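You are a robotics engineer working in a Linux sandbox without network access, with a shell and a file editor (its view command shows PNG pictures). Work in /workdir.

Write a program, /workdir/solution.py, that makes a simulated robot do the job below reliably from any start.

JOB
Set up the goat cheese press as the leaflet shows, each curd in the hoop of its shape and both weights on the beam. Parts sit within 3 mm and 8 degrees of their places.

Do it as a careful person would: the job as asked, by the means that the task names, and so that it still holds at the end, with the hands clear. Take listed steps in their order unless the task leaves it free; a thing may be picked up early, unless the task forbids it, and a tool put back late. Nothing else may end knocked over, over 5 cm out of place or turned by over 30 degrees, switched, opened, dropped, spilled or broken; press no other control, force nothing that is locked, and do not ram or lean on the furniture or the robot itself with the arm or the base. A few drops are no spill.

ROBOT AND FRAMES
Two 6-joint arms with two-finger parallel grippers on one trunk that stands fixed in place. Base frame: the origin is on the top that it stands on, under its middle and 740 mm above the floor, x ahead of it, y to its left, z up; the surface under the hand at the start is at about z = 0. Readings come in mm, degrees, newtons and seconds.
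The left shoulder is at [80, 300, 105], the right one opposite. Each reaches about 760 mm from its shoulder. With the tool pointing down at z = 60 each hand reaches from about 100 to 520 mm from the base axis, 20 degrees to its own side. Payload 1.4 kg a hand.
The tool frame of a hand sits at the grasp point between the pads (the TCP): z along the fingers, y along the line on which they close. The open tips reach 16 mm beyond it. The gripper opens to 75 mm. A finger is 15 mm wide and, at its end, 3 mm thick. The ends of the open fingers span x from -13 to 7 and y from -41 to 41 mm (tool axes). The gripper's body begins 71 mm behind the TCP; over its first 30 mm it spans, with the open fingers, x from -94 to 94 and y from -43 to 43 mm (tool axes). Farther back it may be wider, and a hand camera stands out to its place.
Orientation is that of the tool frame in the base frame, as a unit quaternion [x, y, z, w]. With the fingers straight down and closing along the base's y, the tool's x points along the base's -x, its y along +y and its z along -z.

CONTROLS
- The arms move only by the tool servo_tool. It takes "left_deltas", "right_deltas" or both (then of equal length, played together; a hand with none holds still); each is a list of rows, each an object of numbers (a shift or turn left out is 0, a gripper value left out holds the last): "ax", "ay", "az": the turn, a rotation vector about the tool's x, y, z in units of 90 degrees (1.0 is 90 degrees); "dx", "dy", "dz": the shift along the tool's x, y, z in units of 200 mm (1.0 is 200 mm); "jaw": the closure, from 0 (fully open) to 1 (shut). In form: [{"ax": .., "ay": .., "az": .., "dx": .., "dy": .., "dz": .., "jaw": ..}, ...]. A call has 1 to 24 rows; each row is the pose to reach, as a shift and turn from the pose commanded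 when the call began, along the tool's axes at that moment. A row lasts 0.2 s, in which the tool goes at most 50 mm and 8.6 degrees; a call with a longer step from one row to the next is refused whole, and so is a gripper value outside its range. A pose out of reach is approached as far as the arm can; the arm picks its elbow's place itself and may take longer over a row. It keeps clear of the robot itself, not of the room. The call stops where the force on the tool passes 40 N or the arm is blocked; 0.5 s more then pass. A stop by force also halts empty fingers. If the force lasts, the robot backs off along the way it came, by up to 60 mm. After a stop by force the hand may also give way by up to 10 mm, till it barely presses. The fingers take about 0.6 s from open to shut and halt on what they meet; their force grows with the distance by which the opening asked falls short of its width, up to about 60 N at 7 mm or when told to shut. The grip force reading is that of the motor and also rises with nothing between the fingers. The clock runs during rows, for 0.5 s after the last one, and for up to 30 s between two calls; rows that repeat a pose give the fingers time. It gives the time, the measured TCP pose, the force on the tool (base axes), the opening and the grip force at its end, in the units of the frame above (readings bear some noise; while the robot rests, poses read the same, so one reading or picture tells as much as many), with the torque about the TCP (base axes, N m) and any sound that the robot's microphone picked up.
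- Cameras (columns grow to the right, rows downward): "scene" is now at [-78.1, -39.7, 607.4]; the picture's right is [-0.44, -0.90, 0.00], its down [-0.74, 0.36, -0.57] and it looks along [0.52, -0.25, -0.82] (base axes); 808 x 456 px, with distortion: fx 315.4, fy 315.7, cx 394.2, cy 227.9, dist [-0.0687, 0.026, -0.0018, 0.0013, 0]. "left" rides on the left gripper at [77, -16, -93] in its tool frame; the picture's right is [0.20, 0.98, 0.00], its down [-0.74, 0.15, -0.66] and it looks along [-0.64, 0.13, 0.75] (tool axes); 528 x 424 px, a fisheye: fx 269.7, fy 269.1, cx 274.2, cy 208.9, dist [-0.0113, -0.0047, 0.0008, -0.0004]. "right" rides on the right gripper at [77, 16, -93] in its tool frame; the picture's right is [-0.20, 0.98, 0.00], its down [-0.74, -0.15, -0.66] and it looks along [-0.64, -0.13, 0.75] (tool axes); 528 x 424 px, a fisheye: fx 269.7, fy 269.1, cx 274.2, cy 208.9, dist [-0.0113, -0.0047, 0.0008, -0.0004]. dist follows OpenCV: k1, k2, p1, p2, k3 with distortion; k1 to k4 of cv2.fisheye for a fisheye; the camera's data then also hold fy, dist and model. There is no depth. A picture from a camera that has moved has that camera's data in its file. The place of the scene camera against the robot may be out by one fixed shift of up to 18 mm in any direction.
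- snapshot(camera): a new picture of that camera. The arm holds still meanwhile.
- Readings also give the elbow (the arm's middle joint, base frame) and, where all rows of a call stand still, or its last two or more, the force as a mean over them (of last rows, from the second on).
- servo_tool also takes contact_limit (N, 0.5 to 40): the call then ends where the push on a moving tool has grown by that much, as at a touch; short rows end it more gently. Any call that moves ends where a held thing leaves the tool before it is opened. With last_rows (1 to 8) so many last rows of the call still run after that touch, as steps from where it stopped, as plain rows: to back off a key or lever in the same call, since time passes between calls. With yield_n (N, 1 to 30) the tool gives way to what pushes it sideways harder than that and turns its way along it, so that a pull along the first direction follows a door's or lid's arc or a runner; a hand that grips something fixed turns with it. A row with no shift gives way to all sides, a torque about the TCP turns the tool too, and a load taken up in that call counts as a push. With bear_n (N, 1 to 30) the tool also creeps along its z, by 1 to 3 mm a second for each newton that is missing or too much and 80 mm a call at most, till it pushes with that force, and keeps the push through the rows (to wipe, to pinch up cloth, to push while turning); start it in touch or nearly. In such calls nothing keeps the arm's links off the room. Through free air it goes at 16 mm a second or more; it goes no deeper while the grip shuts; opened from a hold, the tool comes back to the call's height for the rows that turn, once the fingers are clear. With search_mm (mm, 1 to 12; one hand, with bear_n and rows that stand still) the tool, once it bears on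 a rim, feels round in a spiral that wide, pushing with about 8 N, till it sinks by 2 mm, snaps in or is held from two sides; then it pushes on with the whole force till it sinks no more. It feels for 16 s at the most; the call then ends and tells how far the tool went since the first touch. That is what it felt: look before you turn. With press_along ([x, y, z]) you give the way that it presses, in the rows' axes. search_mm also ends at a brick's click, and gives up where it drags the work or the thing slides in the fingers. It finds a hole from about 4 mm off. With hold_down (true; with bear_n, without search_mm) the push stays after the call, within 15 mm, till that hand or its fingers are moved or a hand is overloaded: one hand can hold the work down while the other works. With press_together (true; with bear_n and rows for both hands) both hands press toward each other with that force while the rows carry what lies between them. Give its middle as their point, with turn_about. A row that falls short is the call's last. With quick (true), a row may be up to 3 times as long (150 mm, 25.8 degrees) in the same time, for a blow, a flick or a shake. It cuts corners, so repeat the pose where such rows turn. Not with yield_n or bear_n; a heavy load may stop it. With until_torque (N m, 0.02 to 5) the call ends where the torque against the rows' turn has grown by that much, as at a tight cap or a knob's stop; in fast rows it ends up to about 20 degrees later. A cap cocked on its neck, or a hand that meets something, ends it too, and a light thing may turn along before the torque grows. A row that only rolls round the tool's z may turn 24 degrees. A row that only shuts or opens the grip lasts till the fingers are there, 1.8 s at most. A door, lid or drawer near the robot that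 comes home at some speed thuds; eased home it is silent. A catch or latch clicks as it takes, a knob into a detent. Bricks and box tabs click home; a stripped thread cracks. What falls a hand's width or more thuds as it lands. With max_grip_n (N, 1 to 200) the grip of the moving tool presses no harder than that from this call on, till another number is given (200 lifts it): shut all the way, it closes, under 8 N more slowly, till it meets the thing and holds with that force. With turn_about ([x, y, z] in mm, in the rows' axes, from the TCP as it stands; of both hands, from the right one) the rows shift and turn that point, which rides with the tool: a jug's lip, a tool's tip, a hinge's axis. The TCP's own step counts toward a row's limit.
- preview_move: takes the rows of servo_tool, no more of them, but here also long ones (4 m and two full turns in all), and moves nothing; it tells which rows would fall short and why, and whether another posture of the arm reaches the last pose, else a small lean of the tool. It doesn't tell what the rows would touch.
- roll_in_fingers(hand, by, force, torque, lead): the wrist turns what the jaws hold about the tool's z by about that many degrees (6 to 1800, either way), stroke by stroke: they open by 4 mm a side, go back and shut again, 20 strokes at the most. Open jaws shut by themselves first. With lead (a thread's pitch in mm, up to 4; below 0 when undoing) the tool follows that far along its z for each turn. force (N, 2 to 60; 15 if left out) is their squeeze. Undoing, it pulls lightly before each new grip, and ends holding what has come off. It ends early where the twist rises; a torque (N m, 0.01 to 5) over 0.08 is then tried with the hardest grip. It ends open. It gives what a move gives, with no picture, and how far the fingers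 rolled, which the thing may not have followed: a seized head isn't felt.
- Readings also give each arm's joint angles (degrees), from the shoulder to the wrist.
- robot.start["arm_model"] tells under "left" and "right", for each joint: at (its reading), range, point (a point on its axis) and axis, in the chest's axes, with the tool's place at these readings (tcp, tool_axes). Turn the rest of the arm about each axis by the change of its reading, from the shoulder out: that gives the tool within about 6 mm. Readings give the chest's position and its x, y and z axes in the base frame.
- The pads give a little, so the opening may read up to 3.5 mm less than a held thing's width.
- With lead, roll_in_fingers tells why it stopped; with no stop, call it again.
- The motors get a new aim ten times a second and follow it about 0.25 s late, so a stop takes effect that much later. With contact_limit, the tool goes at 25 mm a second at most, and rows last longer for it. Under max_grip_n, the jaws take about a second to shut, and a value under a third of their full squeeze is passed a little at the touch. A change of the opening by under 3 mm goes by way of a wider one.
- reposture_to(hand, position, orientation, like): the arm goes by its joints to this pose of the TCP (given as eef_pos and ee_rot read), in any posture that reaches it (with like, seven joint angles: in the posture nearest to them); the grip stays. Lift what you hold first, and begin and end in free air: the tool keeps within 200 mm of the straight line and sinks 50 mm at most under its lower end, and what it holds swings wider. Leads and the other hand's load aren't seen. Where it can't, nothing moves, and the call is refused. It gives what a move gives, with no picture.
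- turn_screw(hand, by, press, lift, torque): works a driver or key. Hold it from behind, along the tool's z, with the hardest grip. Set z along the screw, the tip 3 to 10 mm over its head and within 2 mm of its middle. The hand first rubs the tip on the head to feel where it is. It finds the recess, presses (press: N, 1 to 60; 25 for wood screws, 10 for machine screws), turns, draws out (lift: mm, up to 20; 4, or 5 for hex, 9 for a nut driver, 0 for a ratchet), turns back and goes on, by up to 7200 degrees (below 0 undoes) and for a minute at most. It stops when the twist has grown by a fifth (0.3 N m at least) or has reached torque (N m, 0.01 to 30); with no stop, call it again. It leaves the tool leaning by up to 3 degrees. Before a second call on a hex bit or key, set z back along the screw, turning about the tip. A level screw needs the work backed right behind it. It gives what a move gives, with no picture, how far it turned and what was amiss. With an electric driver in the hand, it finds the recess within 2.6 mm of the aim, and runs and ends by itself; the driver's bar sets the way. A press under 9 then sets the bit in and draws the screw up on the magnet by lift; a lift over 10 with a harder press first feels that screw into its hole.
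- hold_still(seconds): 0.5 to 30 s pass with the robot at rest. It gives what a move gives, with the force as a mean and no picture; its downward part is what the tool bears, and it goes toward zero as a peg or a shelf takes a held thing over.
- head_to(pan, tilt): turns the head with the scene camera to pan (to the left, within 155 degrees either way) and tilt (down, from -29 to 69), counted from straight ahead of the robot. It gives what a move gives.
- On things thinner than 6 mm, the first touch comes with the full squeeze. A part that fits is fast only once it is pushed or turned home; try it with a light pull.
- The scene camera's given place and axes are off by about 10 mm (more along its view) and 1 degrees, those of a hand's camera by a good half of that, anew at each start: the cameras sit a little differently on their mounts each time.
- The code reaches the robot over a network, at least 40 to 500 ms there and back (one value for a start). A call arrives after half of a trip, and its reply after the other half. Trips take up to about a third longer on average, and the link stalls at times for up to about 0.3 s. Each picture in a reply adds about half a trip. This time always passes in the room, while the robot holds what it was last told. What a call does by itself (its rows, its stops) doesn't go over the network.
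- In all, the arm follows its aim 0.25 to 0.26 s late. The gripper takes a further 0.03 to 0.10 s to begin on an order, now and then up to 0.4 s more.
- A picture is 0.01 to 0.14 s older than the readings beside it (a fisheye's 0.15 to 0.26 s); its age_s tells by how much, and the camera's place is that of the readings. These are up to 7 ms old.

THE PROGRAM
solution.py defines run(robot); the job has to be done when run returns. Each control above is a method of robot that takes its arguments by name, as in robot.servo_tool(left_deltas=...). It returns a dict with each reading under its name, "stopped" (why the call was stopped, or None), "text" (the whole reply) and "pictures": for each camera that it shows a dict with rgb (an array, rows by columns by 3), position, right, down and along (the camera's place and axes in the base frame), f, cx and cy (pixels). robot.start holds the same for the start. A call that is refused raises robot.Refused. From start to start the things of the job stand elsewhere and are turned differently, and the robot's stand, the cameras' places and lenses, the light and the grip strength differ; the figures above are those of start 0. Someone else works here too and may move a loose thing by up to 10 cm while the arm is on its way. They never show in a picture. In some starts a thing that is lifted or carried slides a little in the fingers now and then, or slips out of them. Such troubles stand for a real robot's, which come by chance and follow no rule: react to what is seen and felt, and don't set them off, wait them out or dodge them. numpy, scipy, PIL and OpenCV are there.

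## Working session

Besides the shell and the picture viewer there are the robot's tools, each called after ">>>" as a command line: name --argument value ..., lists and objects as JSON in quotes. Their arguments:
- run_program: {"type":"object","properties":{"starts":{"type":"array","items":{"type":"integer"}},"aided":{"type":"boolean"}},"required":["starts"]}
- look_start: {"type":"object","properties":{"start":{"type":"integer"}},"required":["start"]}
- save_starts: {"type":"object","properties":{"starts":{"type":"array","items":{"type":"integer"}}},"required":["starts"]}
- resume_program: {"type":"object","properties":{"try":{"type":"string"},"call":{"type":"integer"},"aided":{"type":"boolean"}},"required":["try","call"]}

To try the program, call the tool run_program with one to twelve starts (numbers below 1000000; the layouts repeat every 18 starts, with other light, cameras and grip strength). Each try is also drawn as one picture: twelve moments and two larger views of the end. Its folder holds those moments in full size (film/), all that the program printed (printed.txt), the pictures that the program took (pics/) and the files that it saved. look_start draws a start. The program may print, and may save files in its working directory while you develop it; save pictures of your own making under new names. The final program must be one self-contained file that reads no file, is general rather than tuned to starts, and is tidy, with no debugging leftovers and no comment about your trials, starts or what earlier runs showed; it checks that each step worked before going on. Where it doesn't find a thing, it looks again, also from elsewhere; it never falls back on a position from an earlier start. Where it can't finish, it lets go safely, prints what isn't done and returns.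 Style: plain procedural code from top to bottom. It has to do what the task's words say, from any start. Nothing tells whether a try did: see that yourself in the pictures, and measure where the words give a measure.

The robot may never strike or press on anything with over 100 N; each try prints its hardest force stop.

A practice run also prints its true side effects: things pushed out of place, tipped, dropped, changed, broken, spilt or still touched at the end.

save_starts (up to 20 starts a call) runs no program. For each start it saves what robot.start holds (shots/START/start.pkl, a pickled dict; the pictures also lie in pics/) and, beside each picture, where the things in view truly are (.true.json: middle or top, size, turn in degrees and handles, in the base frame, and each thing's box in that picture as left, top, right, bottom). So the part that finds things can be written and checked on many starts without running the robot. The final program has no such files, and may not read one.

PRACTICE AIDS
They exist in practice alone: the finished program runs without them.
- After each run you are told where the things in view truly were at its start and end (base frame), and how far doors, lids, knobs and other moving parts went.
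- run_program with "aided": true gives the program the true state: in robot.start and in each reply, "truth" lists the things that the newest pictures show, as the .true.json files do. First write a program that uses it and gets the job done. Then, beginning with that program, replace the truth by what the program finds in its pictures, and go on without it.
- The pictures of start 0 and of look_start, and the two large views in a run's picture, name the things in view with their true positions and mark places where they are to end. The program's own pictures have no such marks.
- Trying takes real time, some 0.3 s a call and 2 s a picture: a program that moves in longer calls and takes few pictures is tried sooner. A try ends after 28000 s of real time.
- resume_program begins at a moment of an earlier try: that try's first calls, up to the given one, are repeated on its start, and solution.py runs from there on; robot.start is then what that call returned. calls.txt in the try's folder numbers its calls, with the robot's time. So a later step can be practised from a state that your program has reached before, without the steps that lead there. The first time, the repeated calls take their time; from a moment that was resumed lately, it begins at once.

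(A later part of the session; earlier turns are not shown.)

```bash
cd /workdir/dev; cat p1_geom.py
```

```text
"""Sets up the goat cheese press with the right arm.

The hand's readings are off by millimetres and degrees, so every picture of the hand camera is
matched against edge models of the parts. One Kalman filter holds the arm's calibration, the
poses of the parts and the pose of the part in the fingers. Lengths are in mm, angles in radians.
"""
import cv2
import numpy as np
from scipy.spatial import ConvexHull
from scipy.spatial.transform import Rotation

DEG = np.pi / 180
UP = np.array([0.0, 0.0, 1.0])
TOOL_DOWN = np.diag([-1.0, 1.0, -1.0])


# ---------------------------------------------------------------- poses

def turn(vector):
    return Rotation.from_rotvec(vector).as_matrix()


def turn_of(matrix):
    return Rotation.from_matrix(matrix).as_rotvec()


def pose(rotation, position):
    rotation, position = np.asarray(rotation, float), np.asarray(position, float)
    out = np.zeros(np.broadcast_shapes(rotation.shape[:-2], position.shape[:-1]) + (4, 4))
    out[..., :3, :3], out[..., :3, 3], out[..., 3, 3] = rotation, position, 1
    return out


def upright(x, y, z, yaw=0.0):
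    return pose(turn(UP * yaw), [x, y, z])


def inverse(T):
    back = np.swapaxes(T[..., :3, :3], -1, -2)
    return pose(back, -(back @ T[..., :3, 3:])[..., 0])


def carry(T, points):
    return points @ np.swapaxes(T[..., :3, :3], -1, -2) + T[..., None, :3, 3]


def nudge(step):
    """The pose of a six-vector (shift, turn)."""
    return pose(turn(step[..., 3:]), step[..., :3])


def step_of(T):
    return np.concatenate([T[..., :3, 3], turn_of(T[..., :3, :3])], -1)


def raised(T, height):
    return pose(T[:3, :3], T[:3, 3] + UP * height)


def yaw_of(T):
    return np.arctan2(T[1, 0] - T[0, 1], T[0, 0] + T[1, 1])


def tilt_of(T):
    return np.arccos(np.clip(T[2, 2], -1, 1))


def wrap(angle, period=2 * np.pi):
    return (angle + period / 2) % period - period / 2


def unit(vectors):
    return vectors / (np.linalg.norm(vectors, axis=-1, keepdims=True) + 1e-12)


def spread(shift, angle):
    """Six standard deviations from three in mm and three in degrees."""
    return np.concatenate([np.broadcast_to(shift, 3), np.broadcast_to(angle, 3) * DEG])


# ---------------------------------------------------------------- models of the parts

# Outlines are (half length, half width, corner radius); a radius of None is an ellipse.
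SHAPES = {'round': (28.5, 28.5, None), 'oval': (35.0, 22.5, None), 'square': (26.0, 26.0, 10.3)}
SYMMETRY = {'round': 0.0, 'oval': np.pi, 'square': np.pi / 2}
RING_PLACES = {'round': -78.0, 'oval': 1.0, 'square': 78.0}
SLAB_TOP, ROD_TOP, ROD_PLACE, PEG_PLACE = 22.0, 152.0, 140.0, 45.0
TRAY_FLOOR, BOARD_TOP = 4.0, 8.0

# Colours of top faces, as multiples of the table's colour.
WHITE, STEEL, CREAM = (2.3, 2.2, 2.1), (1.45, 1.4, 1.35), (2.3, 2.05, 1.6)
BLUE, WOOD, BROWN, BLACK = (0.75, 1.1, 1.75), (2.0, 1.45, 0.9), (1.2, 0.78, 0.58), (0.5, 0.48, 0.49)


def circle(radius):
    return (radius, radius, None)


def outline(shape, offset, counts):
    """Points and outward normals round a shape that has grown by offset."""
    a, b, r = shape
    if r is None:
        t = (np.arange(counts[0]) + 0.5) * 2 * np.pi / counts[0]
        a, b = a + offset, b + offset
        return np.c_[a * np.cos(t), b * np.sin(t)], unit(np.c_[b * np.cos(t), a * np.sin(t)])
    r = max(r + offset, 0) if r else 0
    half = np.array([a, b]) + offset
    points, normals = [], []
    for side, corner in enumerate([(1, 1), (-1, 1), (-1, -1), (1, -1)]):
        out = np.array([np.cos(side * np.pi / 2), np.sin(side * np.pi / 2)])
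        n = counts[1 - side % 2]
        along = ((np.arange(n) + 0.5) / n * 2 - 1) * (half[1 - side % 2] - r)
        points.append(out * half[side % 2] + np.outer(along, [-out[1], out[0]]))
        normals.append(np.tile(out, (n, 1)))
        if r:
            t = (side + (np.arange(counts[2]) + 0.5) / counts[2]) * np.pi / 2
            arc = np.c_[np.cos(t), np.sin(t)]
            points.append((half - r) * corner + r * arc)
            normals.append(arc)
    return np.vstack(points), np.vstack(normals)


def new_model(symmetry, mass, colour):
    return dict(rings=[], walls=[], solids=[], skin=[], symmetry=symmetry, mass=mass, colour=colour)


def add_edges(model, shape, counts, profile, centre=(0, 0), colour=None, skip=()):
    """Adds the edges of a profile of (offset, height) swept round a shape.

    The profile runs up the outside and then inward; its two ends only give directions."""
    colour = colour or model['colour']
    profile = np.array(profile, float)
    faces = unit(np.diff(profile, axis=0))[:, ::-1] * [1, -1]
    for i in range(1, len(profile) - 1):
        offset, z = profile[i]
        if faces[i, 0] > 0.99 and profile[i + 1, 1] - z > 5 and shape[2] != 0:
            points, normals = outline(shape, profile[i + 1, 0], (72,) if shape[2] is None else (1, 1, 16))
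            count = int(np.clip((profile[i + 1, 1] - z) // 5, 2, 14))
            heights = np.linspace(z, profile[i + 1, 1], count + 2)[1:-1]
            model['walls'].append((points + centre, normals, heights, colour))
        if i not in skip:
            points, normals = outline(shape, offset, counts)
            one = np.ones((len(points), 1))
            model['rings'].append(np.hstack([
                points + centre, z * one, normals[:, ::-1] * [-1, 1], 0 * one,
                normals * faces[i - 1, 0], faces[i - 1, 1] * one,
                normals * faces[i, 0], faces[i, 1] * one, one * colour]))


def add_solid(model, shape, offset, foot, top, centre=(0, 0), hole=None, colour=None):
    """Adds a prism, a little inside the true surface, that hides things and is in the hand's way."""
    def planes(grown):
        points, normals = outline(shape, grown, (24,) if shape[2] is None else (1, 1, 3))
        return np.c_[normals, 0 * normals[:, 0], -((points + centre) * normals).sum(1)]
    counts = (16,) if shape[2] is None else (int(shape[0] // 5) + 1, int(shape[1] // 5) + 1, 1)
    points = outline(shape, offset, counts)[0] + centre
    model['skin'].append(np.vstack([np.c_[points, np.full(len(points), z)] for z in (foot, top)]))
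    model['solids'].append(dict(
        planes=np.vstack([planes(offset - 0.5), [0, 0, -1, foot + 0.3], [0, 0, 1, 0.3 - top]]), skin=model['skin'][-1],
        hole=None if hole is None else planes(hole + 0.5), colour=colour or model['colour']))


def finish(model, top_face, shade):
    """top_face is (shape, offset, height): the face by which the part is first found."""
    model['rings'], model['skin'] = np.vstack(model['rings']), np.vstack(model['skin'])
    model['height'] = model['skin'][:, 2].max()
    model['radius'] = np.hypot(*model['skin'][:, :2].T).max() + 2
    model['top_face'], model['shade'] = top_face, shade
    return model


def leaflet_model():
    """A sheet that leans back along its own y, with its foot on the x axis."""
    m, up_sheet = new_model(2 * np.pi, 0.1, WHITE), np.array([0, 150.0, 260.0])
    face = unit(np.cross([1, 0, 0], up_sheet))
    corners = np.array([(x, 0, 4.5) for x in (-210, 210, 210, -210)]) + np.outer([0, 0, 1, 1], up_sheet)
    planes = [np.r_[face, -face @ corners[0] + 0.5], np.r_[-face, face @ corners[0] - 60]]
    for a, b in zip(corners, np.roll(corners, -1, 0)):
        out = unit(np.cross(b - a, face))
        points = np.linspace(a, b, 32)[1:-1]
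        m['rings'].append(np.hstack([points, np.tile(np.r_[unit(b - a), -face, face, WHITE], (30, 1))]))
        m['skin'].append(points)
        planes.append(np.r_[out, -out @ a + 0.5])
    m['solids'].append(dict(planes=np.array(planes), hole=None, colour=WHITE))
    return finish(m, (None, 0, 0), 'white')


def build_models():
    models = {'leaflet': leaflet_model()}

    m, slab = new_model(np.pi, 2.2, WHITE), (157.6, 59.6, 0)
    add_edges(m, slab, (76, 24), [(-9, 0.9), (-1.1, 0.9), (0, 21.5), (-9, 21.5)])
    add_solid(m, slab, -0.6, 0.9, 21.5)
    for at in [(ROD_PLACE, 0), (-ROD_PLACE, 0)]:
        add_edges(m, circle(5), (10,), [(3, 25), (0, 25), (0, 148), (-2.2, 151.6), (-5, 151.6)],
                  at, STEEL, skip=(1, 2))
        add_edges(m, circle(9), (12,), [(-3, 22.3), (0, 22.3), (0, 25), (-3, 25)], at, STEEL, skip=(2,))
        add_solid(m, circle(5), 0, 22, ROD_TOP - 1, at, colour=STEEL)
    for at in [(90, 54.4), (-90, 54.4), (90, -54.4), (-90, -54.4), (124.5, 25), (-124.5, -25)]:
        add_edges(m, circle(3), (8,), [(-1, 22), (0, 22), (0, 28), (-1, 28)], at, STEEL, skip=(1, 2))
    models['base'] = finish(m, (slab, 0, 22), 'white')

    m, rim = new_model(2 * np.pi, 0.2, WHITE), (120.5, 50.0, 12.6)
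    add_edges(m, rim, (32, 12, 3), [(-9, 0.9), (-0.1, 0.9), (0, 15.2), (-2.9, 15.2), (-2.9, 4.2), (-9, 4.2)])
    for name, shape in SHAPES.items():
        add_edges(m, shape, (32,) if shape[2] is None else (6, 6, 2),
                  [(4, 4), (4, 8.1), (2.6, 8.1), (1.2, 6.3), (0.7, 4.4), (-5, 4.4)], (RING_PLACES[name], 0), skip=(2,))
        add_solid(m, shape, 4, TRAY_FLOOR, 8, (RING_PLACES[name], 0), hole=1.3)
    add_solid(m, rim, 0, 0.9, 15, hole=-3)
    add_solid(m, rim, 0, 0.9, TRAY_FLOOR)
    models['tray'] = finish(m, (rim, 0, 15), 'white')

    m, bar = new_model(np.pi, 0.17, WOOD), (158.0, 24.0, 0)
    add_edges(m, bar, (50, 8), [(-9, 0.5), (-0.2, 0.5), (0, 16.1), (-9, 16.1)])
    add_solid(m, bar, 0, 0.5, 16)
    for side in (1, -1):
        add_edges(m, circle(5.9), (14,), [(3, 16), (0, 16), (0, 0)], (side * ROD_PLACE, 0))
        add_edges(m, circle(4.45), (10,), [(3, 16), (0, 16), (0, 37), (-2, 37)], (side * PEG_PLACE, 0), STEEL,
                  skip=(2,))
        add_solid(m, circle(4.45), 0, 16, 40, (side * PEG_PLACE, 0), colour=STEEL)
    models['beam'] = finish(m, (bar, 0, 16), 'wood')

    m, plank = new_model(np.pi, 0.1, BROWN), (124.4, 42.0, 0)
    add_edges(m, plank, (30, 12), [(-9, 1.5), (0, 1.5), (0, BOARD_TOP), (-9, BOARD_TOP)])
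    add_solid(m, plank, 0, 1.5, BOARD_TOP)
    models['board'] = finish(m, (plank, 0, BOARD_TOP), 'brown')

    m = new_model(0.0, 0.5, BLACK)
    add_edges(m, circle(27.5), (40,), [(-9, 0.9), (-0.2, 0.9), (0, 29.8), (-9, 29.8)])
    add_edges(m, circle(7), (14,), [(3, 30.5), (0, 30.5), (0, 0)])
    add_solid(m, circle(27.4), 0, 0.9, 29.8)
    models['first weight'] = models['second weight'] = finish(m, (circle(27.5), 0, 25), 'black')

    for name, shape in SHAPES.items():
        counts = (48,) if shape[2] is None else (8, 8, 4)
        m = new_model(SYMMETRY[name], 0.04, BLUE)
        add_edges(m, shape, counts,
                  [(-9, 0.8), (-0.4, 0.8), (0, 7.4), (-3.7, 7.4), (-3.7, 13.0), (-5.3, 15.3), (-15, 15.3)])
        add_solid(m, shape, 0, 0.8, 7.3)
        add_solid(m, shape, -3.8, 7, 13.6)
        models[name + ' plate'] = finish(m, (shape, 0, 9), 'blue')

        m = new_model(SYMMETRY[name], 0.03, WHITE)
        add_edges(m, shape, counts, [(-9, 0.3), (-0.2, 0.3), (0, 50.4), (-1.8, 50.4), (-1.8, 0), (0, 0)], skip=(4,))
        add_solid(m, shape, 0, 0.3, 50.2, hole=-2)
        models[name + ' hoop'] = finish(m, (shape, -1.2, 50), 'rim')

        m = new_model(SYMMETRY[name], 0.06, CREAM)
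        add_edges(m, shape, counts, [(-15, 0.3), (-7, 0.3), (-4.4, 3.3), (-4.4, 27.2), (-7, 30.3), (-15, 30.3)])
        add_solid(m, shape, -4.4, 3.4, 27.2)
        add_solid(m, shape, -7, 0, 30)
        models[name + ' curd'] = finish(m, (shape, -4.3, 28), 'cream')
        # In the shade of its hoop only the top face of a curd shows.
        m['sunk'] = new_model(SYMMETRY[name], 0.06, CREAM)
        add_edges(m['sunk'], shape, counts, [(-7, 20), (-7, 30.3), (-15, 30.3)])
        add_solid(m['sunk'], shape, -7, 0, 30)
        finish(m['sunk'], (shape, -7, 30), 'cream')

        m = new_model(SYMMETRY[name], 0.03, WOOD)
        add_edges(m, shape, counts, [(-15, 0.8), (-4.2, 0.8), (-3.9, 12.1), (-15, 12.1)])
        add_edges(m, circle(10.9), (20,), [(5, 12.1), (0, 12.1), (0, 39.6), (-5, 39.6)])
        add_solid(m, shape, -4, 0.8, 12.1)
        add_solid(m, circle(10.9), 0, 12, 39.8)
        models[name + ' follower'] = finish(m, (shape, -3.9, 12), 'wood')
    return models


MODELS = build_models()
NAMES = list(MODELS)

PINCH = np.array([0.5, 0.0, 12.0])
# The finger on the tool's +y side, with y counted from its pad: two convex pieces.
FINGER_PIECES = [
    np.array([(7, 0, 16.5), (7, 3, 16), (-5, 0, 16), (-5, 3, 15), (7, 7.5, -11), (7, 0, -11),
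              (-30, 0, -11), (-30, 4, -11)], float),
    np.array([(7, 7.5, -11), (7, 0, -11), (-30, 0, -11), (-30, 4, -11), (7, 25.5, -52), (7, 26, -66),
              (7, 0, -66), (-62, 0, -48), (-62, 20, -60), (-62, 0, -66)], float)]
FINGER_PLANES = [ConvexHull(piece).equations for piece in FINGER_PIECES]
# Stretches of its outline that the hand camera sees, as (from, to, number of points).
FINGER_EDGES = [((6.9, 3.8, 10.4), (7.1, 6.8, -7.3), 8), ((7.1, 9.2, -15.5), (7.1, 22.2, -46.5), 14),
                ((6.9, 1.7, 16.4), (6.9, 1.7, 16.4), 1), ((4.0, 0.3, 16.4), (-2.5, -0.1, 15.4), 3),
                ((-6.5, -0.1, 13.1), (-32.6, 1.2, -15.4), 16)]


def gripper_model(opening):
    """The fingers and their rail as solids, a little too large, for hiding edges."""
    solids = []
    for side in (1, -1):
        for planes in FINGER_PLANES:
            planes = planes * [1, side, 1, 1]
            planes[:, 3] -= planes[:, 1] * side * opening / 2 + 1.2
            solids.append(dict(planes=planes, hole=None, colour=BLACK))
    rail = [(1, 0, 0, -12), (-1, 0, 0, -94), (0, 1, 0, -70), (0, -1, 0, -70), (0, 0, 1, 60), (0, 0, -1, -200)]
    solids.append(dict(planes=np.array(rail, float), hole=None, colour=BLACK))
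    return dict(solids=solids, radius=400, height=0)


def gripper_balls(opening):
    """Balls (x, y, z, radius) in the tool frame that stand for the hand when ways are planned."""
    finger = [(5, 1.5, 14.5, 1.8), (-3, 1.5, 14, 1.8), (5, 2, 7, 2.3), (-10, 2, 6, 2.3), (4, 3, -1, 3),
              (-17, 2, -2, 3), (3, 4, -10, 4), (-11, 3, -10, 4), (-25, 3, -11, 4), (1, 7, -21, 6),
              (-15, 5, -21, 6), (-33, 4, -22, 6), (0, 11, -32, 7), (-14, 9, -32, 7), (-28, 7, -32, 7),
              (-42, 6, -33, 7), (0, 15, -42, 7), (-14, 13, -43, 8), (-30, 10, -44, 9), (-49, 9, -44, 9),
              (0, 18.5, -52, 7), (0, 19, -62, 7), (-14, 17, -58, 9), (-30, 16, -60, 10), (-50, 15, -60, 11),
              (-5, 17, -74, 10), (-25, 17, -76, 10), (-50, 17, -76, 10), (-75, 17, -76, 11)]
    finger = np.array(finger, float) + [0, opening / 2, 0, 0]
    body = [(x, y, -86, 16) for x in (-80, -57, -33, -9) for y in (-32, -11, 11, 32)]
    sliders = [(x, y, -69, 10) for x in (-84, -66, -48, -20, -2) for y in (-32, -16, 0, 16, 32)]
    motor = [(-44.5, 0, z, 33) for z in (-110, -135, -160)] + [(-95, 0, -166, 32)]
    camera = [(82, 17, -98, 19), (60, 13, -106, 11), (40, 10, -113, 10), (20, 7, -120, 10), (0, 4, -127, 10)]
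    return np.vstack([finger, finger * [1, -1, 1, 1], body, sliders, motor, camera])


# ---------------------------------------------------------------- the arm

TIGHTEST_ELBOW = 155 * DEG
CAL_SIZE = 22
# Joint offsets, sag of joints 2 to 5 per N m, the shift and turn of the foot and those of the hand.
CAL_MEAN = np.r_[np.zeros(6), np.array([0.05, 0.45, 0.45, 1.0]) * DEG, np.zeros(12)]
CAL_SPREAD = np.r_[np.array([2, 1, 1, 3, 2.5, 3, 0.15, 0.15, 0.3, 1]) * DEG,
                   spread(15, 0.6), spread(0.7, 0.4)]


def read_arm(start):
    """The sizes and ranges of the right arm."""
    given = start['arm_model']['right']
    points = np.array(given['point']) + start['chest position']
    at, axes = np.radians(given['at']), np.array(given['tool_axes'])
    out = np.array([np.cos(at[0]), np.sin(at[0]), 0])
    fore = points[4] - points[3]
    tcp = np.array(given['tcp']) + start['chest position']
    tool = np.array([(tcp - points[6]) @ axes[0], 0, (tcp - points[5]) @ axes[2]])
    ranges = np.radians(given['range'])[[0, 1, 3, 4, 5, 6]]
    ranges[2, 1] = min(ranges[2, 1], TIGHTEST_ELBOW)
    return dict(foot=points[0] * [1, 1, 0], shoulder=((points[1] - points[0]) @ out, points[1, 2]),
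                upper=np.linalg.norm(points[3] - points[1]), fore=np.linalg.norm(fore),
                crook=np.arctan2(fore @ out, fore[2]) - at[1] - at[3], tool=tool,
                link=np.linalg.norm(tcp - tool @ axes - points[4]), ranges=ranges)


def forward(arm, q):
    """Tool poses of joint angles, with the places of shoulder, elbow, wrist joint and wrist."""
    q1, q2, q3, q4, q5, q6 = np.moveaxis(q, -1, 0)
    out = np.stack([np.cos(q1), np.sin(q1), 0 * q1], -1)
    across = np.cross(UP, out)

    def pointing(pitch):
        return out * np.sin(pitch)[..., None] + UP * np.cos(pitch)[..., None]
    shoulder = arm['foot'] + out * arm['shoulder'][0] + UP * arm['shoulder'][1]
    elbow = shoulder + arm['upper'] * pointing(q2)
    joint = elbow + arm['fore'] * pointing(q2 + q3 + arm['crook'])
    link = pointing(q2 + q3 + q4)
    wrist = joint + arm['link'] * link
    z = link * np.sin(q5)[..., None] + across * np.cos(q5)[..., None]
    x0 = np.cross(across, link)
    x = x0 * np.cos(q6)[..., None] + np.cross(z, x0) * np.sin(q6)[..., None]
    axes = np.stack([x, np.cross(z, x), z], -1)
    return pose(axes, wrist + axes @ arm['tool']), np.stack([shoulder, elbow, joint, wrist], -2)


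def joints_for(arm, T):
    """Joint angles of tool poses, and how far they keep from their ends (below 0: out of reach)."""
    x, z = T[..., :3, 0], T[..., :3, 2]
    wrist = T[..., :3, 3] - T[..., :3, :3] @ arm['tool'] - arm['foot']
    q1 = np.arctan2(wrist[..., 1], wrist[..., 0])
    out = np.stack([np.cos(q1), np.sin(q1), 0 * q1], -1)
    across = np.cross(UP, out)
    q5 = np.arccos(np.clip((z * across).sum(-1), -1, 1))
    pitch = np.arctan2((z * out).sum(-1), z[..., 2]) % (2 * np.pi)
    x0 = out * np.cos(pitch)[..., None] - UP * np.sin(pitch)[..., None]
    q6 = np.arctan2((x * np.cross(z, x0)).sum(-1), (x * x0).sum(-1))
    r = (wrist * out).sum(-1) - arm['link'] * np.sin(pitch) - arm['shoulder'][0]
    h = wrist[..., 2] - arm['link'] * np.cos(pitch) - arm['shoulder'][1]
    a, b = arm['upper'], arm['fore']
    bend = np.arccos(np.clip((r * r + h * h - a * a - b * b) / (2 * a * b), -1, 1))
    q2 = np.arctan2(r, h) - np.arctan2(b * np.sin(bend), a + b * np.cos(bend))
    q3 = bend - arm['crook']
    q = np.stack([q1, q2, q3, pitch - q2 - q3, q5, q6], -1)
    room = np.minimum(q - arm['ranges'][:, 0], arm['ranges'][:, 1] - q).min(-1)
    return q, np.minimum(room, (bend - 12 * DEG) / 2)


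def joint_errors(W, q, cal):
    """What the joints truly stand at, less their readings: fixed offsets and sag under weight."""
    T, places = forward(W['arm'], q)
    shoulder, elbow, joint, wrist = np.moveaxis(places, -2, 0)
    tcp = T[..., :3, 3]
    weights = [((shoulder + elbow) / 2, 1.2), ((elbow + joint) / 2, 1.0), (joint, 0.5),
               ((wrist + tcp) / 2, 0.9), (tcp, W['load'])]
    across = np.stack([-np.sin(q[..., 0]), np.cos(q[..., 0]), 0 * q[..., 0]], -1)
    swing = np.cross(across, unit(wrist - joint))
    errors = cal[..., :6] + 0 * q
    for i, (at, axis, first) in enumerate([(shoulder, across, 0), (elbow, across, 1), (joint, across, 3),
                                           (wrist, swing, 3)]):
        torque = sum((np.cross(c - at, -UP) * axis).sum(-1) * mass for c, mass in weights[first:]) * 9.81e-3
        errors[..., 1 + i] += cal[..., 6 + i] * torque
    return errors


def calibrated(W, reading, cal):
    """The true tool pose that belongs to a read one."""
    q = joints_for(W['arm'], reading)[0]
    return nudge(cal[..., 10:16]) @ forward(W['arm'], q + joint_errors(W, q, cal))[0] @ nudge(cal[..., 16:22])


def calibration_slopes(W, reading, mount):
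    """How a frame on the hand moves with each figure of the calibration."""
    steps = np.diag(CAL_SPREAD * 1e-3)
    here = calibrated(W, reading, W['cal']) @ mount
    return (step_of(inverse(here) @ calibrated(W, reading, W['cal'] + steps) @ mount) / steps.sum(1)[:, None]).T


def joints_to_read(W, T):
    """The joint readings at which the tool truly has the pose T, and their room."""
    cal = W['cal']
    true = joints_for(W['arm'], inverse(nudge(cal[10:16])) @ T @ inverse(nudge(cal[16:22]) @ nudge(W['play'])))[0]
    q = true - joint_errors(W, true - cal[:6], cal)
    ranges = W['arm']['ranges']
    bend = np.minimum(q[..., 2], true[..., 2]) + W['arm']['crook']
    return q, np.minimum(np.minimum(q - ranges[:, 0], ranges[:, 1] - q).min(-1), (bend - 12 * DEG) / 2)


def tool_pose(W):
    return calibrated(W, W['reading'], W['cal']) @ nudge(W['play'])


def part_pose(W, name):
    """The pose of a part in the room; that of a held part is kept in the tool frame."""
    return tool_pose(W) @ W['poses'][name] if name == W['held'] else W['poses'][name]
```

```bash
cd /workdir/dev; cat p2_see.py | head -300
```

```text
from p1_geom import *


# ---------------------------------------------------------------- pictures and edges

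def view_of(picture):
    """A picture made ready for matching."""
    view = {key: picture[key] for key in ('f', 'fy', 'cx', 'cy', 'dist')}
    view['image'] = cv2.GaussianBlur(picture['rgb'].astype(np.float32), (0, 0), 0.6)
    view['soft'] = cv2.GaussianBlur(np.log(view['image'] + 8), (0, 0), 1.2)
    axes = np.array([picture['right'], picture['down'], picture['along']]).T
    view['given'] = pose(turn(turn_of(axes)), picture['position'])
    return view


def project(view, X):
    """The fisheye's pixels of points in the camera's frame."""
    d, r = view['dist'], np.hypot(X[..., 0], X[..., 1]) + 1e-9
    t = np.arctan2(r, X[..., 2])
    scale = t * np.polyval([d[3], d[2], d[1], d[0], 1], t * t) / r
    return np.stack([view['f'] * X[..., 0] * scale + view['cx'], view['fy'] * X[..., 1] * scale + view['cy']], -1)


def in_picture(view, X):
    uv, size = project(view, X), np.array(view['image'].shape[1::-1])
    return (unit(X)[..., 2] > 0.52) & ((uv > 3) & (uv < size - 4)).all(-1)


def sample(image, uv):
    return cv2.remap(image, uv.astype(np.float32), None, cv2.INTER_LINEAR, borderMode=cv2.BORDER_REPLICATE)


def camera_pose(W):
    return tool_pose(W) @ W['mount']


def shade(upward):
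    """How bright a face is, by how far it looks up."""
    return 0.62 + np.where(upward > 0, 0.38, 0.3) * upward


def through(planes, points, ways):
    """Where lines enter and leave a convex solid, and by which face they leave it."""
    slope = ways @ planes[:, :3].T
    at = -(points @ planes[:, :3].T + planes[:, 3]) / np.where(np.abs(slope) < 1e-9, 1e-9, slope)
    exits = np.where(slope > -1e-9, at, 1e6)
    return np.where(slope > -1e-9, -1e6, at).max(1), exits.min(1), exits.argmin(1)


def bodies(W, but=None):
    """Everything that can hide a thing, as (model, pose)."""
    found = [(MODELS[name], part_pose(W, name)) for name in W['poses'] if name not in W['missing'] and name != but]
    return found + [(gripper_model(W['opening']), tool_pose(W))]


def cast(things, points, eye, own=None):
    """Tells which points are hidden from the eye, and the colour of what lies behind each.

    Rims other than those of the points' own model count as a little thicker and higher."""
    ways, lengths = unit(eye - points), np.linalg.norm(eye - points, axis=1)
    nearest, colours = np.full(len(points), -1e4), np.ones((len(points), 3))
    for model, T in things:
        middle = T[:3, 3] + T[:3, 2] * model['height'] / 2
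        near = np.flatnonzero(np.linalg.norm(np.cross(middle - points, ways), axis=1)
                              < np.hypot(model['radius'], model['height'] / 2))
        local, way = carry(inverse(T), points[near]), ways[near] @ T[:3, :3]
        for solid in model['solids'] if len(near) else []:
            grown = np.array([0, 0, 0, 1.6 * (solid['hole'] is not None and model is not own)])
            enter, leave, face = through(solid['planes'] - grown, local, way)
            upward = solid['planes'][face, 2]
            if solid['hole'] is not None:
                hole_enter, hole_leave, _ = through(solid['hole'] + grown, local, way)
                inside = (hole_leave >= leave) & (hole_enter < leave)
                leave, upward = np.where(inside, hole_enter, leave), np.where(inside, -0.5, upward)
            hit = (np.minimum(leave, lengths[near]) > enter) & (leave > nearest[near])
            nearest[near[hit]] = leave[hit]
            colours[near[hit]] = np.outer(shade(upward[hit]), solid['colour'])
    return nearest > 0.3, colours


def model_edges(model, eye, up):
    """Edge points that face the eye: places, tangents and the colours on both sides (nan: background).

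    A black part that is seen from the side shows nothing but its outline."""
    points, tangents, below, above, colour = np.split(model['rings'], 5, axis=1)
    facing = [(unit(eye - points) * normals).sum(1, keepdims=True) for normals in (below, above)]
    sides = [np.where(f > 0, shade(faces @ up[:, None]) * colour, np.nan) for f, faces in zip(facing, (below, above))]
    dull = (np.minimum(*facing)[:, 0] > 0) & (unit(eye - points)[:, 2] < 0.3) & (model['shade'] == 'black')
    rows = [np.hstack([points, tangents] + sides)[(np.maximum(*facing)[:, 0] > 0.06) & ~dull]]
    for places, normals, heights, colour in model['walls']:
        f = ((eye[:2] - places) * normals).sum(1)
        g = np.roll(f, -1)
        for i in np.flatnonzero((f > 0) != (g > 0)):
            at = places[i] + (places[(i + 1) % len(f)] - places[i]) * f[i] / (f[i] - g[i])
            rest = np.r_[0, 0, 1 if f[i] > 0 else -1, [np.nan] * 3, shade(normals[i] @ up[:2]) * np.array(colour)]
            rows.append([np.r_[at, z, rest] for z in heights])
    return np.split(np.vstack(rows), 4, axis=1)


def at_ends(points, tangents):
    """Which edge points lie on the ends of a long part."""
    return (np.abs(tangents[:, 1]) > 0.95) & (np.abs(points[:, 0]) > 100)


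def visible_edges(W, view, name, seen_as):
    """The edges of a part that show when it has the pose seen_as in the camera, and their share of all.

    Blue parts are told by their tint alone, which shadows leave as it is. The plain board has no share
    in a picture that shows neither of its ends."""
    camera, model = camera_pose(W), MODELS[name]
    model = model.get('sunk', model) if name in W['seated'] else model
    T, eye = camera @ seen_as, camera[:3, 3]
    points, tangents, first, second = model_edges(model, inverse(seen_as)[:3, 3], T[2, :3])
    own = cast([(model, T)], carry(T, points), eye, model)[0]
    keep = ~own & in_picture(view, carry(seen_as, points))
    hidden, behind = cast(bodies(W, name) + [(model, T)], carry(T, points[keep]), eye, model)
    first, second = (np.where(np.isnan(side[keep]), behind, side[keep]) for side in (first, second))
    contrast, by_tint = (second - first) / (first + second) * 2, model['shade'] == 'blue'
    contrast -= contrast.mean(1, keepdims=True) * by_tint
    good = ~hidden & (np.linalg.norm(contrast, axis=1) > 0.2)
    points, tangents, share = points[keep][good], tangents[keep][good], (~hidden).sum() / max((~own).sum(), 1)
    share *= name != 'board' or at_ends(points, tangents).sum() >= 8
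    return dict(points=points, tangents=tangents, contrast=contrast[good], lenience=0.5, by_tint=by_tint, share=share)


def edge_slopes(view, edges, seen_as):
    """Pixels and normals of edge points, and how they move along these with a nudge of their part."""
    X = carry(seen_as, edges['points'])
    uv = project(view, X)
    moves = (project(view, X[:, None] + 0.01 * seen_as[:3, :3].T) - uv[:, None]) / 0.01
    along = unit(np.einsum('nij,ni->nj', moves, edges['tangents']))
    normals = along[:, ::-1] * [1, -1]
    slopes = np.einsum('nij,nj->ni', moves, normals)
    return uv, normals, np.hstack([slopes, np.cross(edges['points'], slopes)])


def response(rise, edges):
    """How well changes of colour answer to those expected. Shadow and gloss may reverse the brightness."""
    expected = unit(edges['contrast'])
    reversal = np.maximum(-rise.mean(-1) * expected.sum(-1), 0)
    return (rise * expected).sum(-1) + (1 + edges['lenience']) * reversal


def measure_edges(view, edges, uv, normals, reach):
    """How far along its normal each edge lies in the picture, and how strong it is there.

    Blur lets the bright side of an edge grow, which is taken off."""
    s = np.arange(-reach - 0.75, reach + 0.76, 0.25)
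    lines, side = uv[:, None] + normals[:, None] * s[:, None], normals[:, None, ::-1] * [1, -1]
    profile = sum(sample(view['image'], lines + side * k) for k in (-1, 0, 1)) / 3
    usual = (profile[:, 6:] + profile[:, :-6]) / 2 if edges['by_tint'] else profile.mean(1, keepdims=True)
    rise = (profile[:, 6:] - profile[:, :-6]) / (usual + 8)
    answer, s = response(rise.swapaxes(0, 1), edges).T, s[4:-4]
    before, here, after = answer[:, :-2], answer[:, 1:-1], answer[:, 2:]
    peaks = np.where((here >= after) & (here > before), here, 0)
    best = np.arange(len(uv)), (peaks * np.exp(-(s / reach) ** 2)).argmax(1)
    a, b, c = before[best], here[best], after[best]
    between = np.clip((a - c) / np.minimum(a - 2 * b + c, -1e-9), -1, 1) / 8
    growth = (2.6 if edges['by_tint'] else 0.27) * rise[:, 1:-1][best].mean(1)
    return s[best[1]] + between + growth, np.maximum(peaks[best], 0)


def coarse_step(view, edges, seen_as, prior):
    """Searches a grid over the directions in which the pose is too uncertain for edges to be followed."""
    few = {key: edges[key][::len(edges['points']) // 90 + 1] for key in ('points', 'tangents', 'contrast')}
    few['lenience'] = 0
    uv, normals, slopes = edge_slopes(view, few, seen_as)
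    root = np.linalg.cholesky(prior)
    pixels, directions = np.linalg.eigh(root.T @ slopes.T @ slopes @ root / len(uv))
    pixels = np.sqrt(np.maximum(pixels, 0))
    if pixels.max() < 0.6:
        return np.zeros(6)
    spacing = 1.2
    while np.prod(2 * (3 * pixels // spacing) + 1) > 12000:
        spacing *= 1.1
    ticks = [np.arange(-(3 * p // spacing), 3 * p // spacing + 1) * spacing / max(p, 1e-6) for p in pixels]
    grid = np.stack(np.meshgrid(*ticks), -1).reshape(-1, 6)
    grid = grid[(grid ** 2).sum(1) < 12]
    steps = grid @ (root @ directions).T
    uv = project(view, carry(seen_as @ nudge(steps), few['points']))
    wide = normals * max(1.3, 0.7 * spacing)
    rise = response(sample(view['soft'], uv + wide) - sample(view['soft'], uv - wide), few)
    return steps[(np.clip(rise, -0.1, 0.3).mean(1) - 0.002 * (grid ** 2).sum(1)).argmax()]


def follow_edges(view, edges, seen_as, prior, step, reaches):
    """Nudges a pose till its edges lie on those of the picture.

    Gives the nudge, the information in the edges and the share of them that fit. The sides of a long
    part fit wherever it lies along them, so its ends have to fit as well."""
    for reach in reaches:
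        uv, normals, slopes = edge_slopes(view, edges, seen_as @ nudge(step))
        offsets, strength = measure_edges(view, edges, uv, normals, reach)
        change = np.zeros(6)
        for _ in range(4):
            misfit = offsets - slopes @ change
            weights = np.clip(strength / 0.2, 0, 1) / (1 + (misfit * 3 / reach) ** 2) / 0.7 ** 2
            information = slopes.T @ (slopes * weights[:, None])
            change = np.linalg.solve(np.eye(6) + prior @ information, prior @ slopes.T @ (weights * offsets) - step)
        step = step_of(nudge(step) @ nudge(change))
    expected = np.minimum(np.linalg.norm(edges['contrast'], axis=1), 1)
    fits = (np.abs(misfit) < 1.1) & (strength > 0.03 + 0.08 * expected)
    ends = at_ends(edges['points'], edges['tangents'])
    support = np.average(fits, weights=expected)
    if ends.sum() >= 8:
        support = min(support, np.average(fits[ends], weights=expected[ends]) + 0.35)
    return step, information, support


# ---------------------------------------------------------------- the filter

CAL, PLAY = slice(0, CAL_SIZE), slice(CAL_SIZE, CAL_SIZE + 6)
SLOTS = {name: slice(PLAY.stop + 6 * i, PLAY.stop + 6 * i + 6) for i, name in enumerate(NAMES)}
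STATE_SIZE = PLAY.stop + 6 * len(NAMES)
PLAY_SPREAD = spread(0.7, 0.2)
FREE, LEANING, FALLEN = spread([60, 60, 0.2], [0.1, 0.1, 30]), spread([60, 60, 4], [7, 7, 30]), spread(5, 8)
GOOD_FIT, SURE_FIT = 0.68, 0.76


def adjoint(T):
    """Carries a nudge of the frame T into the frame in which T is given."""
    R = T[:3, :3]
    return np.block([[R, np.cross(T[:3, 3], R.T).T], [0 * R, R]])


def loosened(W, slot, deviations):
    """A copy of the state in which one pose has this uncertainty and no tie to the rest."""
    cov = W['cov'].copy()
    cov[slot, :] = cov[:, slot] = 0
    cov[slot, slot] = np.diag(deviations ** 2)
    return {**W, 'cov': cov}


def is_known(W, name):
    return name in W['poses'] and name not in W['missing']


def with_part(W, name, T, deviations):
    return {**loosened(W, SLOTS[name], deviations), 'poses': {**W['poses'], name: T}, 'missing': W['missing'] - {name}}


def shaken(W, slot, deviations):
    """A copy of the state in which one pose may have changed by this much."""
    cov = W['cov'].copy()
    cov[slot, slot] += np.diag(deviations ** 2)
    return {**W, 'cov': cov}


def slid(W, shift, angle):
    """A copy of the state in which the held part may have slid and turned between the pads."""
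    cov, slot = W['cov'].copy(), SLOTS[W['held']]
    about = adjoint(inverse(W['poses'][W['held']]) @ pose(np.eye(3), PINCH))
    fall = np.r_[tool_pose(W)[2, :3] * [shift, 0, shift], 0, 0, 0]
    rest = np.diag(spread([shift / 3, shift / 8, shift / 3], [angle / 2, angle, angle / 3]) ** 2)
    cov[slot, slot] += about @ (np.outer(fall, fall) + rest) @ about.T
    return {**W, 'cov': cov}


def advanced(W, change):
    return {**W, 'cal': W['cal'] + change[CAL], 'play': W['play'] + change[PLAY],
            'poses': {name: T @ nudge(change[SLOTS[name]]) for name, T in W['poses'].items()}}


def pose_in_camera(W, name):
    return inverse(camera_pose(W)) @ part_pose(W, name)


def view_slopes(W, name):
    """How the pose of a part in the camera is nudged by each figure of the state."""
    camera = np.zeros((6, STATE_SIZE))
    if name != W['held']:
        camera[:, CAL] = calibration_slopes(W, W['reading'], W['mount'])
        camera[:, PLAY] = adjoint(inverse(W['mount']))
    slopes = -adjoint(inverse(pose_in_camera(W, name))) @ camera
    slopes[:, SLOTS[name]] = np.eye(6)
    return slopes


def sight_noise(seen_as, edges):
    """The error of a pose that blur and the model's own faults leave, however many edges show."""
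    middle = edges['points'].mean(0)
    sight = middle - inverse(seen_as)[:3, 3]
    blur = 0.1 + np.linalg.norm(sight) / 1200
    reach = np.maximum(edges['points'].std(0)[:2] * 1.4, 10)
    noise = np.diag(np.r_[[blur] * 3, blur / reach[::-1], blur / reach.max()] ** 2)
    noise[:3, :3] += np.outer(sight, sight) * (0.6 * blur / reach.max()) ** 2
    about = adjoint(pose(np.eye(3), middle))
    return about @ noise @ about.T


def match_part(W, view, name, window=None):
    """Fits one part to a picture. Gives the new state and how well it fits, or None if too little shows.

    A window (along x, along y, round z) keeps the search near the part's place in the picture."""
    seen_as = pose_in_camera(W, name)
    edges = visible_edges(W, view, name, seen_as)
    if len(edges['points']) < 14:
        return None
    slopes, noise = view_slopes(W, name), sight_noise(seen_as, edges)
    prior = near = slopes @ W['cov'] @ slopes.T + noise
```

```bash
cd /workdir/dev; cat p2_see.py | tail -n +301
```

```text
    if window is not None:
        sight = edges['points'].mean(0) - inverse(seen_as)[:3, 3]
        across = np.eye(6)[[0, 1, 5]]
        across[:2, 2] = -sight[:2] / sight[2]
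        near = np.linalg.inv(np.linalg.inv(prior) + across.T @ np.diag(np.power(window, -2.0)) @ across)
    step, _, support = follow_edges(view, edges, seen_as, near, coarse_step(view, edges, seen_as, near), (3, 2.5))
    if support < SURE_FIT and window is None:
        other, _, other_support = follow_edges(view, edges, seen_as, near, np.zeros(6), (3, 2.5))
        step = other if other_support > support else step
    edges = visible_edges(W, view, name, seen_as @ nudge(step))
    if len(edges['points']) < 14:
        return None
    step, information, support = follow_edges(view, edges, seen_as, prior, step, (2.5, 2, 2))
    pull, ties = np.linalg.solve(prior, step), W['cov'] @ slopes.T
    goal, new = seen_as @ nudge(step - noise @ pull), advanced(W, ties @ pull)
    for _ in range(2 if np.abs(step[:3]).max() > 2 else 0):
        new = advanced(new, ties @ np.linalg.solve(prior, step_of(inverse(pose_in_camera(new, name)) @ goal)))
    cov = W['cov'] - ties @ np.linalg.solve(np.eye(6) + information @ prior, information) @ ties.T
    new['cov'] = (cov + cov.T) / 2
    return dict(state=new, support=support, surprise=step @ pull, share=edges['share'], count=len(edges['points']),
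                seen_as=seen_as @ nudge(step))


def convincing(match):
    return match is not None and match['support'] > GOOD_FIT and match['surprise'] < 22


def fit_mount(W, view):
    """Finds how the camera sits on the hand from the outline of the open fingers."""
    rows = []
    for side in (1, -1):
        for i, (a, b, count) in enumerate(FINGER_EDGES):
            points = (np.linspace(a, b, count) + [0, W['opening'] / 2, 0]) * [1, side, 1]
            way = unit(np.subtract(b, a)) * [1, side, 1] if count > 1 else np.array([0, -side, 0])
            rows.append(np.c_[points, np.tile(way * side * (1 if i < 2 else -1), (count, 1))])
    points, tangents = np.split(np.vstack(rows), 2, axis=1)
    edges = dict(points=points, tangents=tangents, contrast=np.ones_like(points), lenience=-1, by_tint=False)
    seen_as, across = inverse(W['given mount']), adjoint(W['given mount'])
    prior = across @ np.diag(spread(5, 0.6) ** 2) @ across.T
    step = coarse_step(view, edges, seen_as, prior)
    step, _, support = follow_edges(view, edges, seen_as, prior, step, (6, 4, 3, 2, 2))
    return inverse(seen_as @ nudge(step)), support


# ---------------------------------------------------------------- finding parts

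AREA, CELL = np.array([[-20.0, -880.0], [800.0, 300.0]]), 2.5
CELLS = np.stack(np.meshgrid(*[np.arange(a, b, CELL) for a, b in AREA.T]), -1)


def ground_height(W, places, but=()):
    """The height of the highest known thing over each place of the table."""
    heights = np.zeros(len(places))
    for name in set(W['poses']) - W['missing'] - {W['held'], *but}:
        T = W['poses'][name]
        local = carry(inverse(T), np.c_[places, 0 * heights])
        for solid in MODELS[name]['solids']:
            if name != 'tray' or solid['hole'] is None:
                enter, leave, _ = through(solid['planes'], local, np.tile(T[2, :3], (len(places), 1)))
                heights = np.where(leave > enter, np.maximum(heights, leave), heights)
    return heights


def floor_under(W, name, places):
    """The height of the ground for a part at each place, without the part itself and what it carries."""
    riders = {'base': W['seated'], 'board': [shape + ' curd' for shape in SHAPES]}
    return ground_height(W, places, [name, *riders.get(name, [])])


def table_colour(W, view):
    places = CELLS[::10, ::10].reshape(-1, 2)
    points = np.c_[places, 0 * places[:, 0]][(np.abs(places - [320, -280]) < [240, 440]).all(1)]
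    camera = camera_pose(W)
    points = points[in_picture(view, carry(inverse(camera), points))]
    points = points[~cast(bodies(W), points, camera[:3, 3])[0]]
    if len(points) < 20:
        return None
    return np.median(sample(view['image'], project(view, carry(inverse(camera), points))[None])[0], axis=0)


def likeness_map(W, view, colour, height, cells=CELLS):
    """How much each cell of a level plane at this height looks like a face of this colour."""
    X = carry(inverse(camera_pose(W)), np.dstack([cells, np.full(cells.shape[:2], height)]))
    off = np.log((sample(view['image'], project(view, X)) + 2) / (view['table'] * colour + 2))
    bright = off.mean(2)
    tint = ((off - bright[..., None]) ** 2).sum(2)
    return (np.exp(-tint / 0.05 - (bright / 0.42) ** 2) * in_picture(view, X)).astype(np.float32)


def template(model, yaw):
    """A kernel that answers to the part's top face: positive on it, negative round it."""
    shape, offset, _ = model['top_face']
    half = int((np.hypot(*shape[:2]) + 10) / CELL)

    def filled(grown):
        points = outline(shape, offset + grown, (32,) if shape[2] is None else (9, 9, 4))[0]
        if shape[2] == 0:
            points = np.array([(1, 1), (-1, 1), (-1, -1), (1, -1)]) * (np.array(shape[:2]) + grown)
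        fine = (points @ turn(UP * yaw)[:2, :2].T / CELL + half + 0.5) * 3 - 0.5
        image = cv2.fillConvexPoly(np.zeros((6 * half + 3,) * 2, np.float32), np.int32(fine * 16), 1, shift=4)
        return cv2.resize(image, (2 * half + 1,) * 2, interpolation=cv2.INTER_AREA)
    if model['shade'] == 'rim':
        on, off = filled(1.5) - filled(-1.5), filled(7) - filled(3) + filled(-3) - filled(-7)
    else:
        on, off = filled(0) - filled(-14), filled(8) - filled(1)
    return on / on.sum() - off / off.sum()


def leaflet_candidates(W, view):
    """Poses, best first, at which the leaflet may face the robot: there its margin outshines what lies round it."""
    points, tangents, _, face, _ = np.split(MODELS['leaflet']['rings'][1::3], 5, axis=1)
    sides = points + np.cross(tangents, face) * np.array([-5, 6])[:, None, None]
    places, to_camera = CELLS[::3, ::3].reshape(-1, 2), inverse(camera_pose(W))
    places = places[(places[:, 0] > 400) & (np.abs(places[:, 1]) < 400)]
    brightness, best = view['soft'].mean(2), []
    for yaw in np.arange(-130, -49, 2.5) * DEG:
        X = carry(to_camera @ pose(turn(UP * yaw), np.c_[places, 0 * places[:, 0]]), sides.reshape(-1, 3))
        inside, outside = np.split(sample(brightness, project(view, X)), 2, axis=1)
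        scores = (np.clip(inside - outside, -0.1, 0.3) * in_picture(view, X[:, len(points):])).mean(1)
        best.append((scores.max(), upright(*places[scores.argmax()], 0, yaw)))
    return [T for _, T in sorted(best, key=lambda entry: -entry[0])[:3]]


def candidates(W, view, name, floor):
    """Poses, best first, at which a part may stand on a floor of this height."""
    if name == 'leaflet':
        return leaflet_candidates(W, view)
    model = MODELS[name]
    likeness = likeness_map(W, view, model['colour'], floor + model['top_face'][2])
    period = min(model['symmetry'], np.pi)
    yaws = np.linspace(0, period, max(1, int(period * model['radius'] / 9)), endpoint=False) - period
    best, best_yaw = np.zeros_like(likeness), np.zeros_like(likeness)
    for yaw in yaws:
        score = cv2.filter2D(likeness, -1, template(model, yaw), borderType=cv2.BORDER_CONSTANT)
        best_yaw[score > best] = yaw
        best = np.maximum(best, score)
    peaks = (best > 0.13) & (best == cv2.dilate(best, np.ones((13, 13))))
    places, scores, yaws = CELLS[peaks], best[peaks], best_yaw[peaks]
    free = np.abs(floor_under(W, name, places) - floor) < 3
    camera = camera_pose(W)
    tops = np.c_[places, np.full(len(places), floor + model['top_face'][2])]
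    free &= ~cast(bodies(W), tops, camera[:3, 3])[0] | (model['radius'] > 100)
    poses = [upright(*places[i], floor, yaws[i]) for i in np.argsort(-scores) if free[i]][:3]
    others = {'tray': [upright(0, 0, 0, np.pi)], 'board': [upright(-35, 0, 0), upright(35, 0, 0)]}
    return poses + [T @ other for T in poses for other in others.get(name, [])]


def outline_scores(W, view, name, poses, centre):
    """How well the outlines of a part at some poses round a point cover what has its colour.

    Gives the scores and the poses, each shifted over the table to where it does that best."""
    model, eye, cell, half, slack = MODELS[name], camera_pose(W)[:3, 3], 1.5, 36, 14
    ticks = np.arange(-half - slack, half + slack + 1) * cell
    cells = centre[:2] + np.stack(np.meshgrid(ticks, ticks), -1)
    gain = likeness_map(W, view, 0.8 * np.array(model['colour']), centre[2], cells) - 0.3
    masks = np.zeros((len(poses), 2 * half + 1, 2 * half + 1), np.float32)
    for solid in model['solids']:
        rays = carry(poses, solid['skin']) - eye
        on_plane = (eye + rays * (centre[2] - eye[2]) / rays[..., 2:] - centre)[..., :2]
        for mask, points in zip(masks, np.int32((on_plane / cell + half) * 16)):
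            cv2.fillConvexPoly(mask, cv2.convexHull(points), 1, shift=4)
            if solid['hole'] is not None:
                mask -= np.minimum(*[cv2.fillConvexPoly(0 * mask, end, 1, shift=4) for end in np.split(points, 2)])
    scores = np.array([cv2.matchTemplate(gain, mask, cv2.TM_CCORR).ravel() for mask in masks])
    rows, columns = np.array(np.divmod(scores.argmax(1), 2 * slack + 1)) - slack
    return scores.max(1), pose(np.eye(3), np.c_[columns, rows, 0 * rows] * cell) @ poses


def fallen_candidates(W, view, name, floor):
    """Poses at which a small part may lean on something or lie on its side, with its lowest point on a floor."""
    model = MODELS[name]
    likeness = likeness_map(W, view, 0.8 * np.array(model['colour']), floor + 20)
    blobs = cv2.GaussianBlur(likeness, (0, 0), 5) - cv2.GaussianBlur(likeness, (0, 0), 14)
    peaks = (blobs > 0.1) & (blobs == cv2.dilate(blobs, np.ones((17, 17))))
    centres = np.c_[CELLS[peaks], np.full(peaks.sum(), floor + 20)]
    free = np.abs(floor_under(W, name, centres[:, :2]) - floor) < 3
    free &= ~cast(bodies(W), centres, camera_pose(W)[:3, 3])[0]
    distances = np.linalg.norm(centres[:, :2] - W['poses'][name][:2, 3], axis=1)
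    tilts = [16, 32, 48, 64, 90] + [115] * name.endswith('follower')
    angles = np.meshgrid(np.arange(0, 360, 20), tilts, np.arange(0, max(model['symmetry'] / DEG, 1), 22.5))
    turns = Rotation.from_euler('ZXZ', np.reshape(angles, (3, -1)).T, degrees=True).as_matrix()
    skins = carry(pose(turns, np.zeros(3)), model['skin'])
    middles, found = (skins.min(1) + skins.max(1)) / 2, []
    for centre in centres[free][np.argsort((distances - 400 * blobs[peaks])[free])[:2]]:
        poses = pose(turns, np.c_[centre[:2] - middles[:, :2], floor - skins[..., 2].min(1)])
        scores, poses = outline_scores(W, view, name, poses, centre)
        for _ in range(8):
            found.append(poses[scores.argmax()])
            scores[poses[:, :3, 2] @ found[-1][:3, 2] > np.cos(14 * DEG)] = -np.inf
    return found


def standing_where_seen(W, name, seen_as, floor):
    """The upright pose on a floor that lies on the same line of sight as seen_as."""
    camera, half = camera_pose(W), MODELS[name]['top_face'][2]
    T = camera @ seen_as
    sight = T[:3, 3] + T[:3, 2] * half - camera[:3, 3]
    return upright(*(camera[:3, 3] + sight * (floor + half - camera[2, 3]) / sight[2])[:2], floor, yaw_of(T))


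def floors_for(W, name):
    """The heights on which a part may stand: those of its store and all round its last place."""
    if name.endswith('curd') and not is_known(W, 'board'):
        return []
    store = [BOARD_TOP, 0] if name.endswith('curd') else [0]
    if name not in W['poses'] or name in ('base', 'board'):
        return store
    places = CELLS[::3, ::3].reshape(-1, 2)
    places = places[np.linalg.norm(places - W['poses'][name][:2, 3], axis=1) < 110]
    heights, counts = np.unique(floor_under(W, name, places).round(), return_counts=True)
    return sorted({*store, *heights[counts > 12]})


def find_parts(W, view, names):
    """Looks all over the picture for parts whose places aren't known. The best matches are taken first."""
    view['table'] = table_colour(W, view)
    found = []
    for name in names if view['table'] is not None else []:
        radius = MODELS[name]['radius']
        window = (max(3, radius / 12), 3, np.clip(300 / radius, 1.5, 8) * DEG)
        least_support, least_share = (0.9, 0.4) if name == 'leaflet' else (SURE_FIT, 0.55)
        for floor in floors_for(W, name):
            for T in candidates(W, view, name, floor):
                for doubt in (FREE, LEANING) if name in W['dropped'] else (FREE,):
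                    match = match_part(with_part(W, name, T, doubt), view, name, window)
                    if convincing(match) and match['support'] > least_support and match['share'] > least_share:
                        merit = match['support'] - 0.04 * (doubt is LEANING)
                        found.append((merit, name, match['seen_as'], floor, doubt))
    for _, name, seen_as, floor, doubt in sorted(found, key=lambda entry: -entry[0]):
        T = standing_where_seen(W, name, seen_as, floor) if doubt is FREE else camera_pose(W) @ seen_as
        if not is_known(W, name) and floor_under(W, name, T[None, :2, 3])[0] < floor + 3:
            match = match_part(with_part(W, name, T, doubt), view, name, (1, 1, DEG))
            W = match['state'] if convincing(match) else W
    return W


def follow_parts(W, view):
    """Updates the state from all known parts in a picture. Gives it with each part's match.

    Under the beam too little shows of the tray to go by."""
    covered = ['tray'] if 'beam' in W['seated'] | {W['held']} else []
    counts = {name: len(visible_edges(W, view, name, pose_in_camera(W, name))['points'])
              for name in W['poses'] if is_known(W, name) and name not in covered}
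    waiting, matches = sorted((name for name in counts if counts[name] > 20), key=counts.get, reverse=True), {}
    for _ in range(2):
        before = len(waiting)
        for name in list(waiting):
            matches[name] = match_part(W, view, name)
            if convincing(matches[name]):
                W = matches[name]['state']
                waiting.remove(name)
        if len(waiting) == before:
            break
    return W, matches
```

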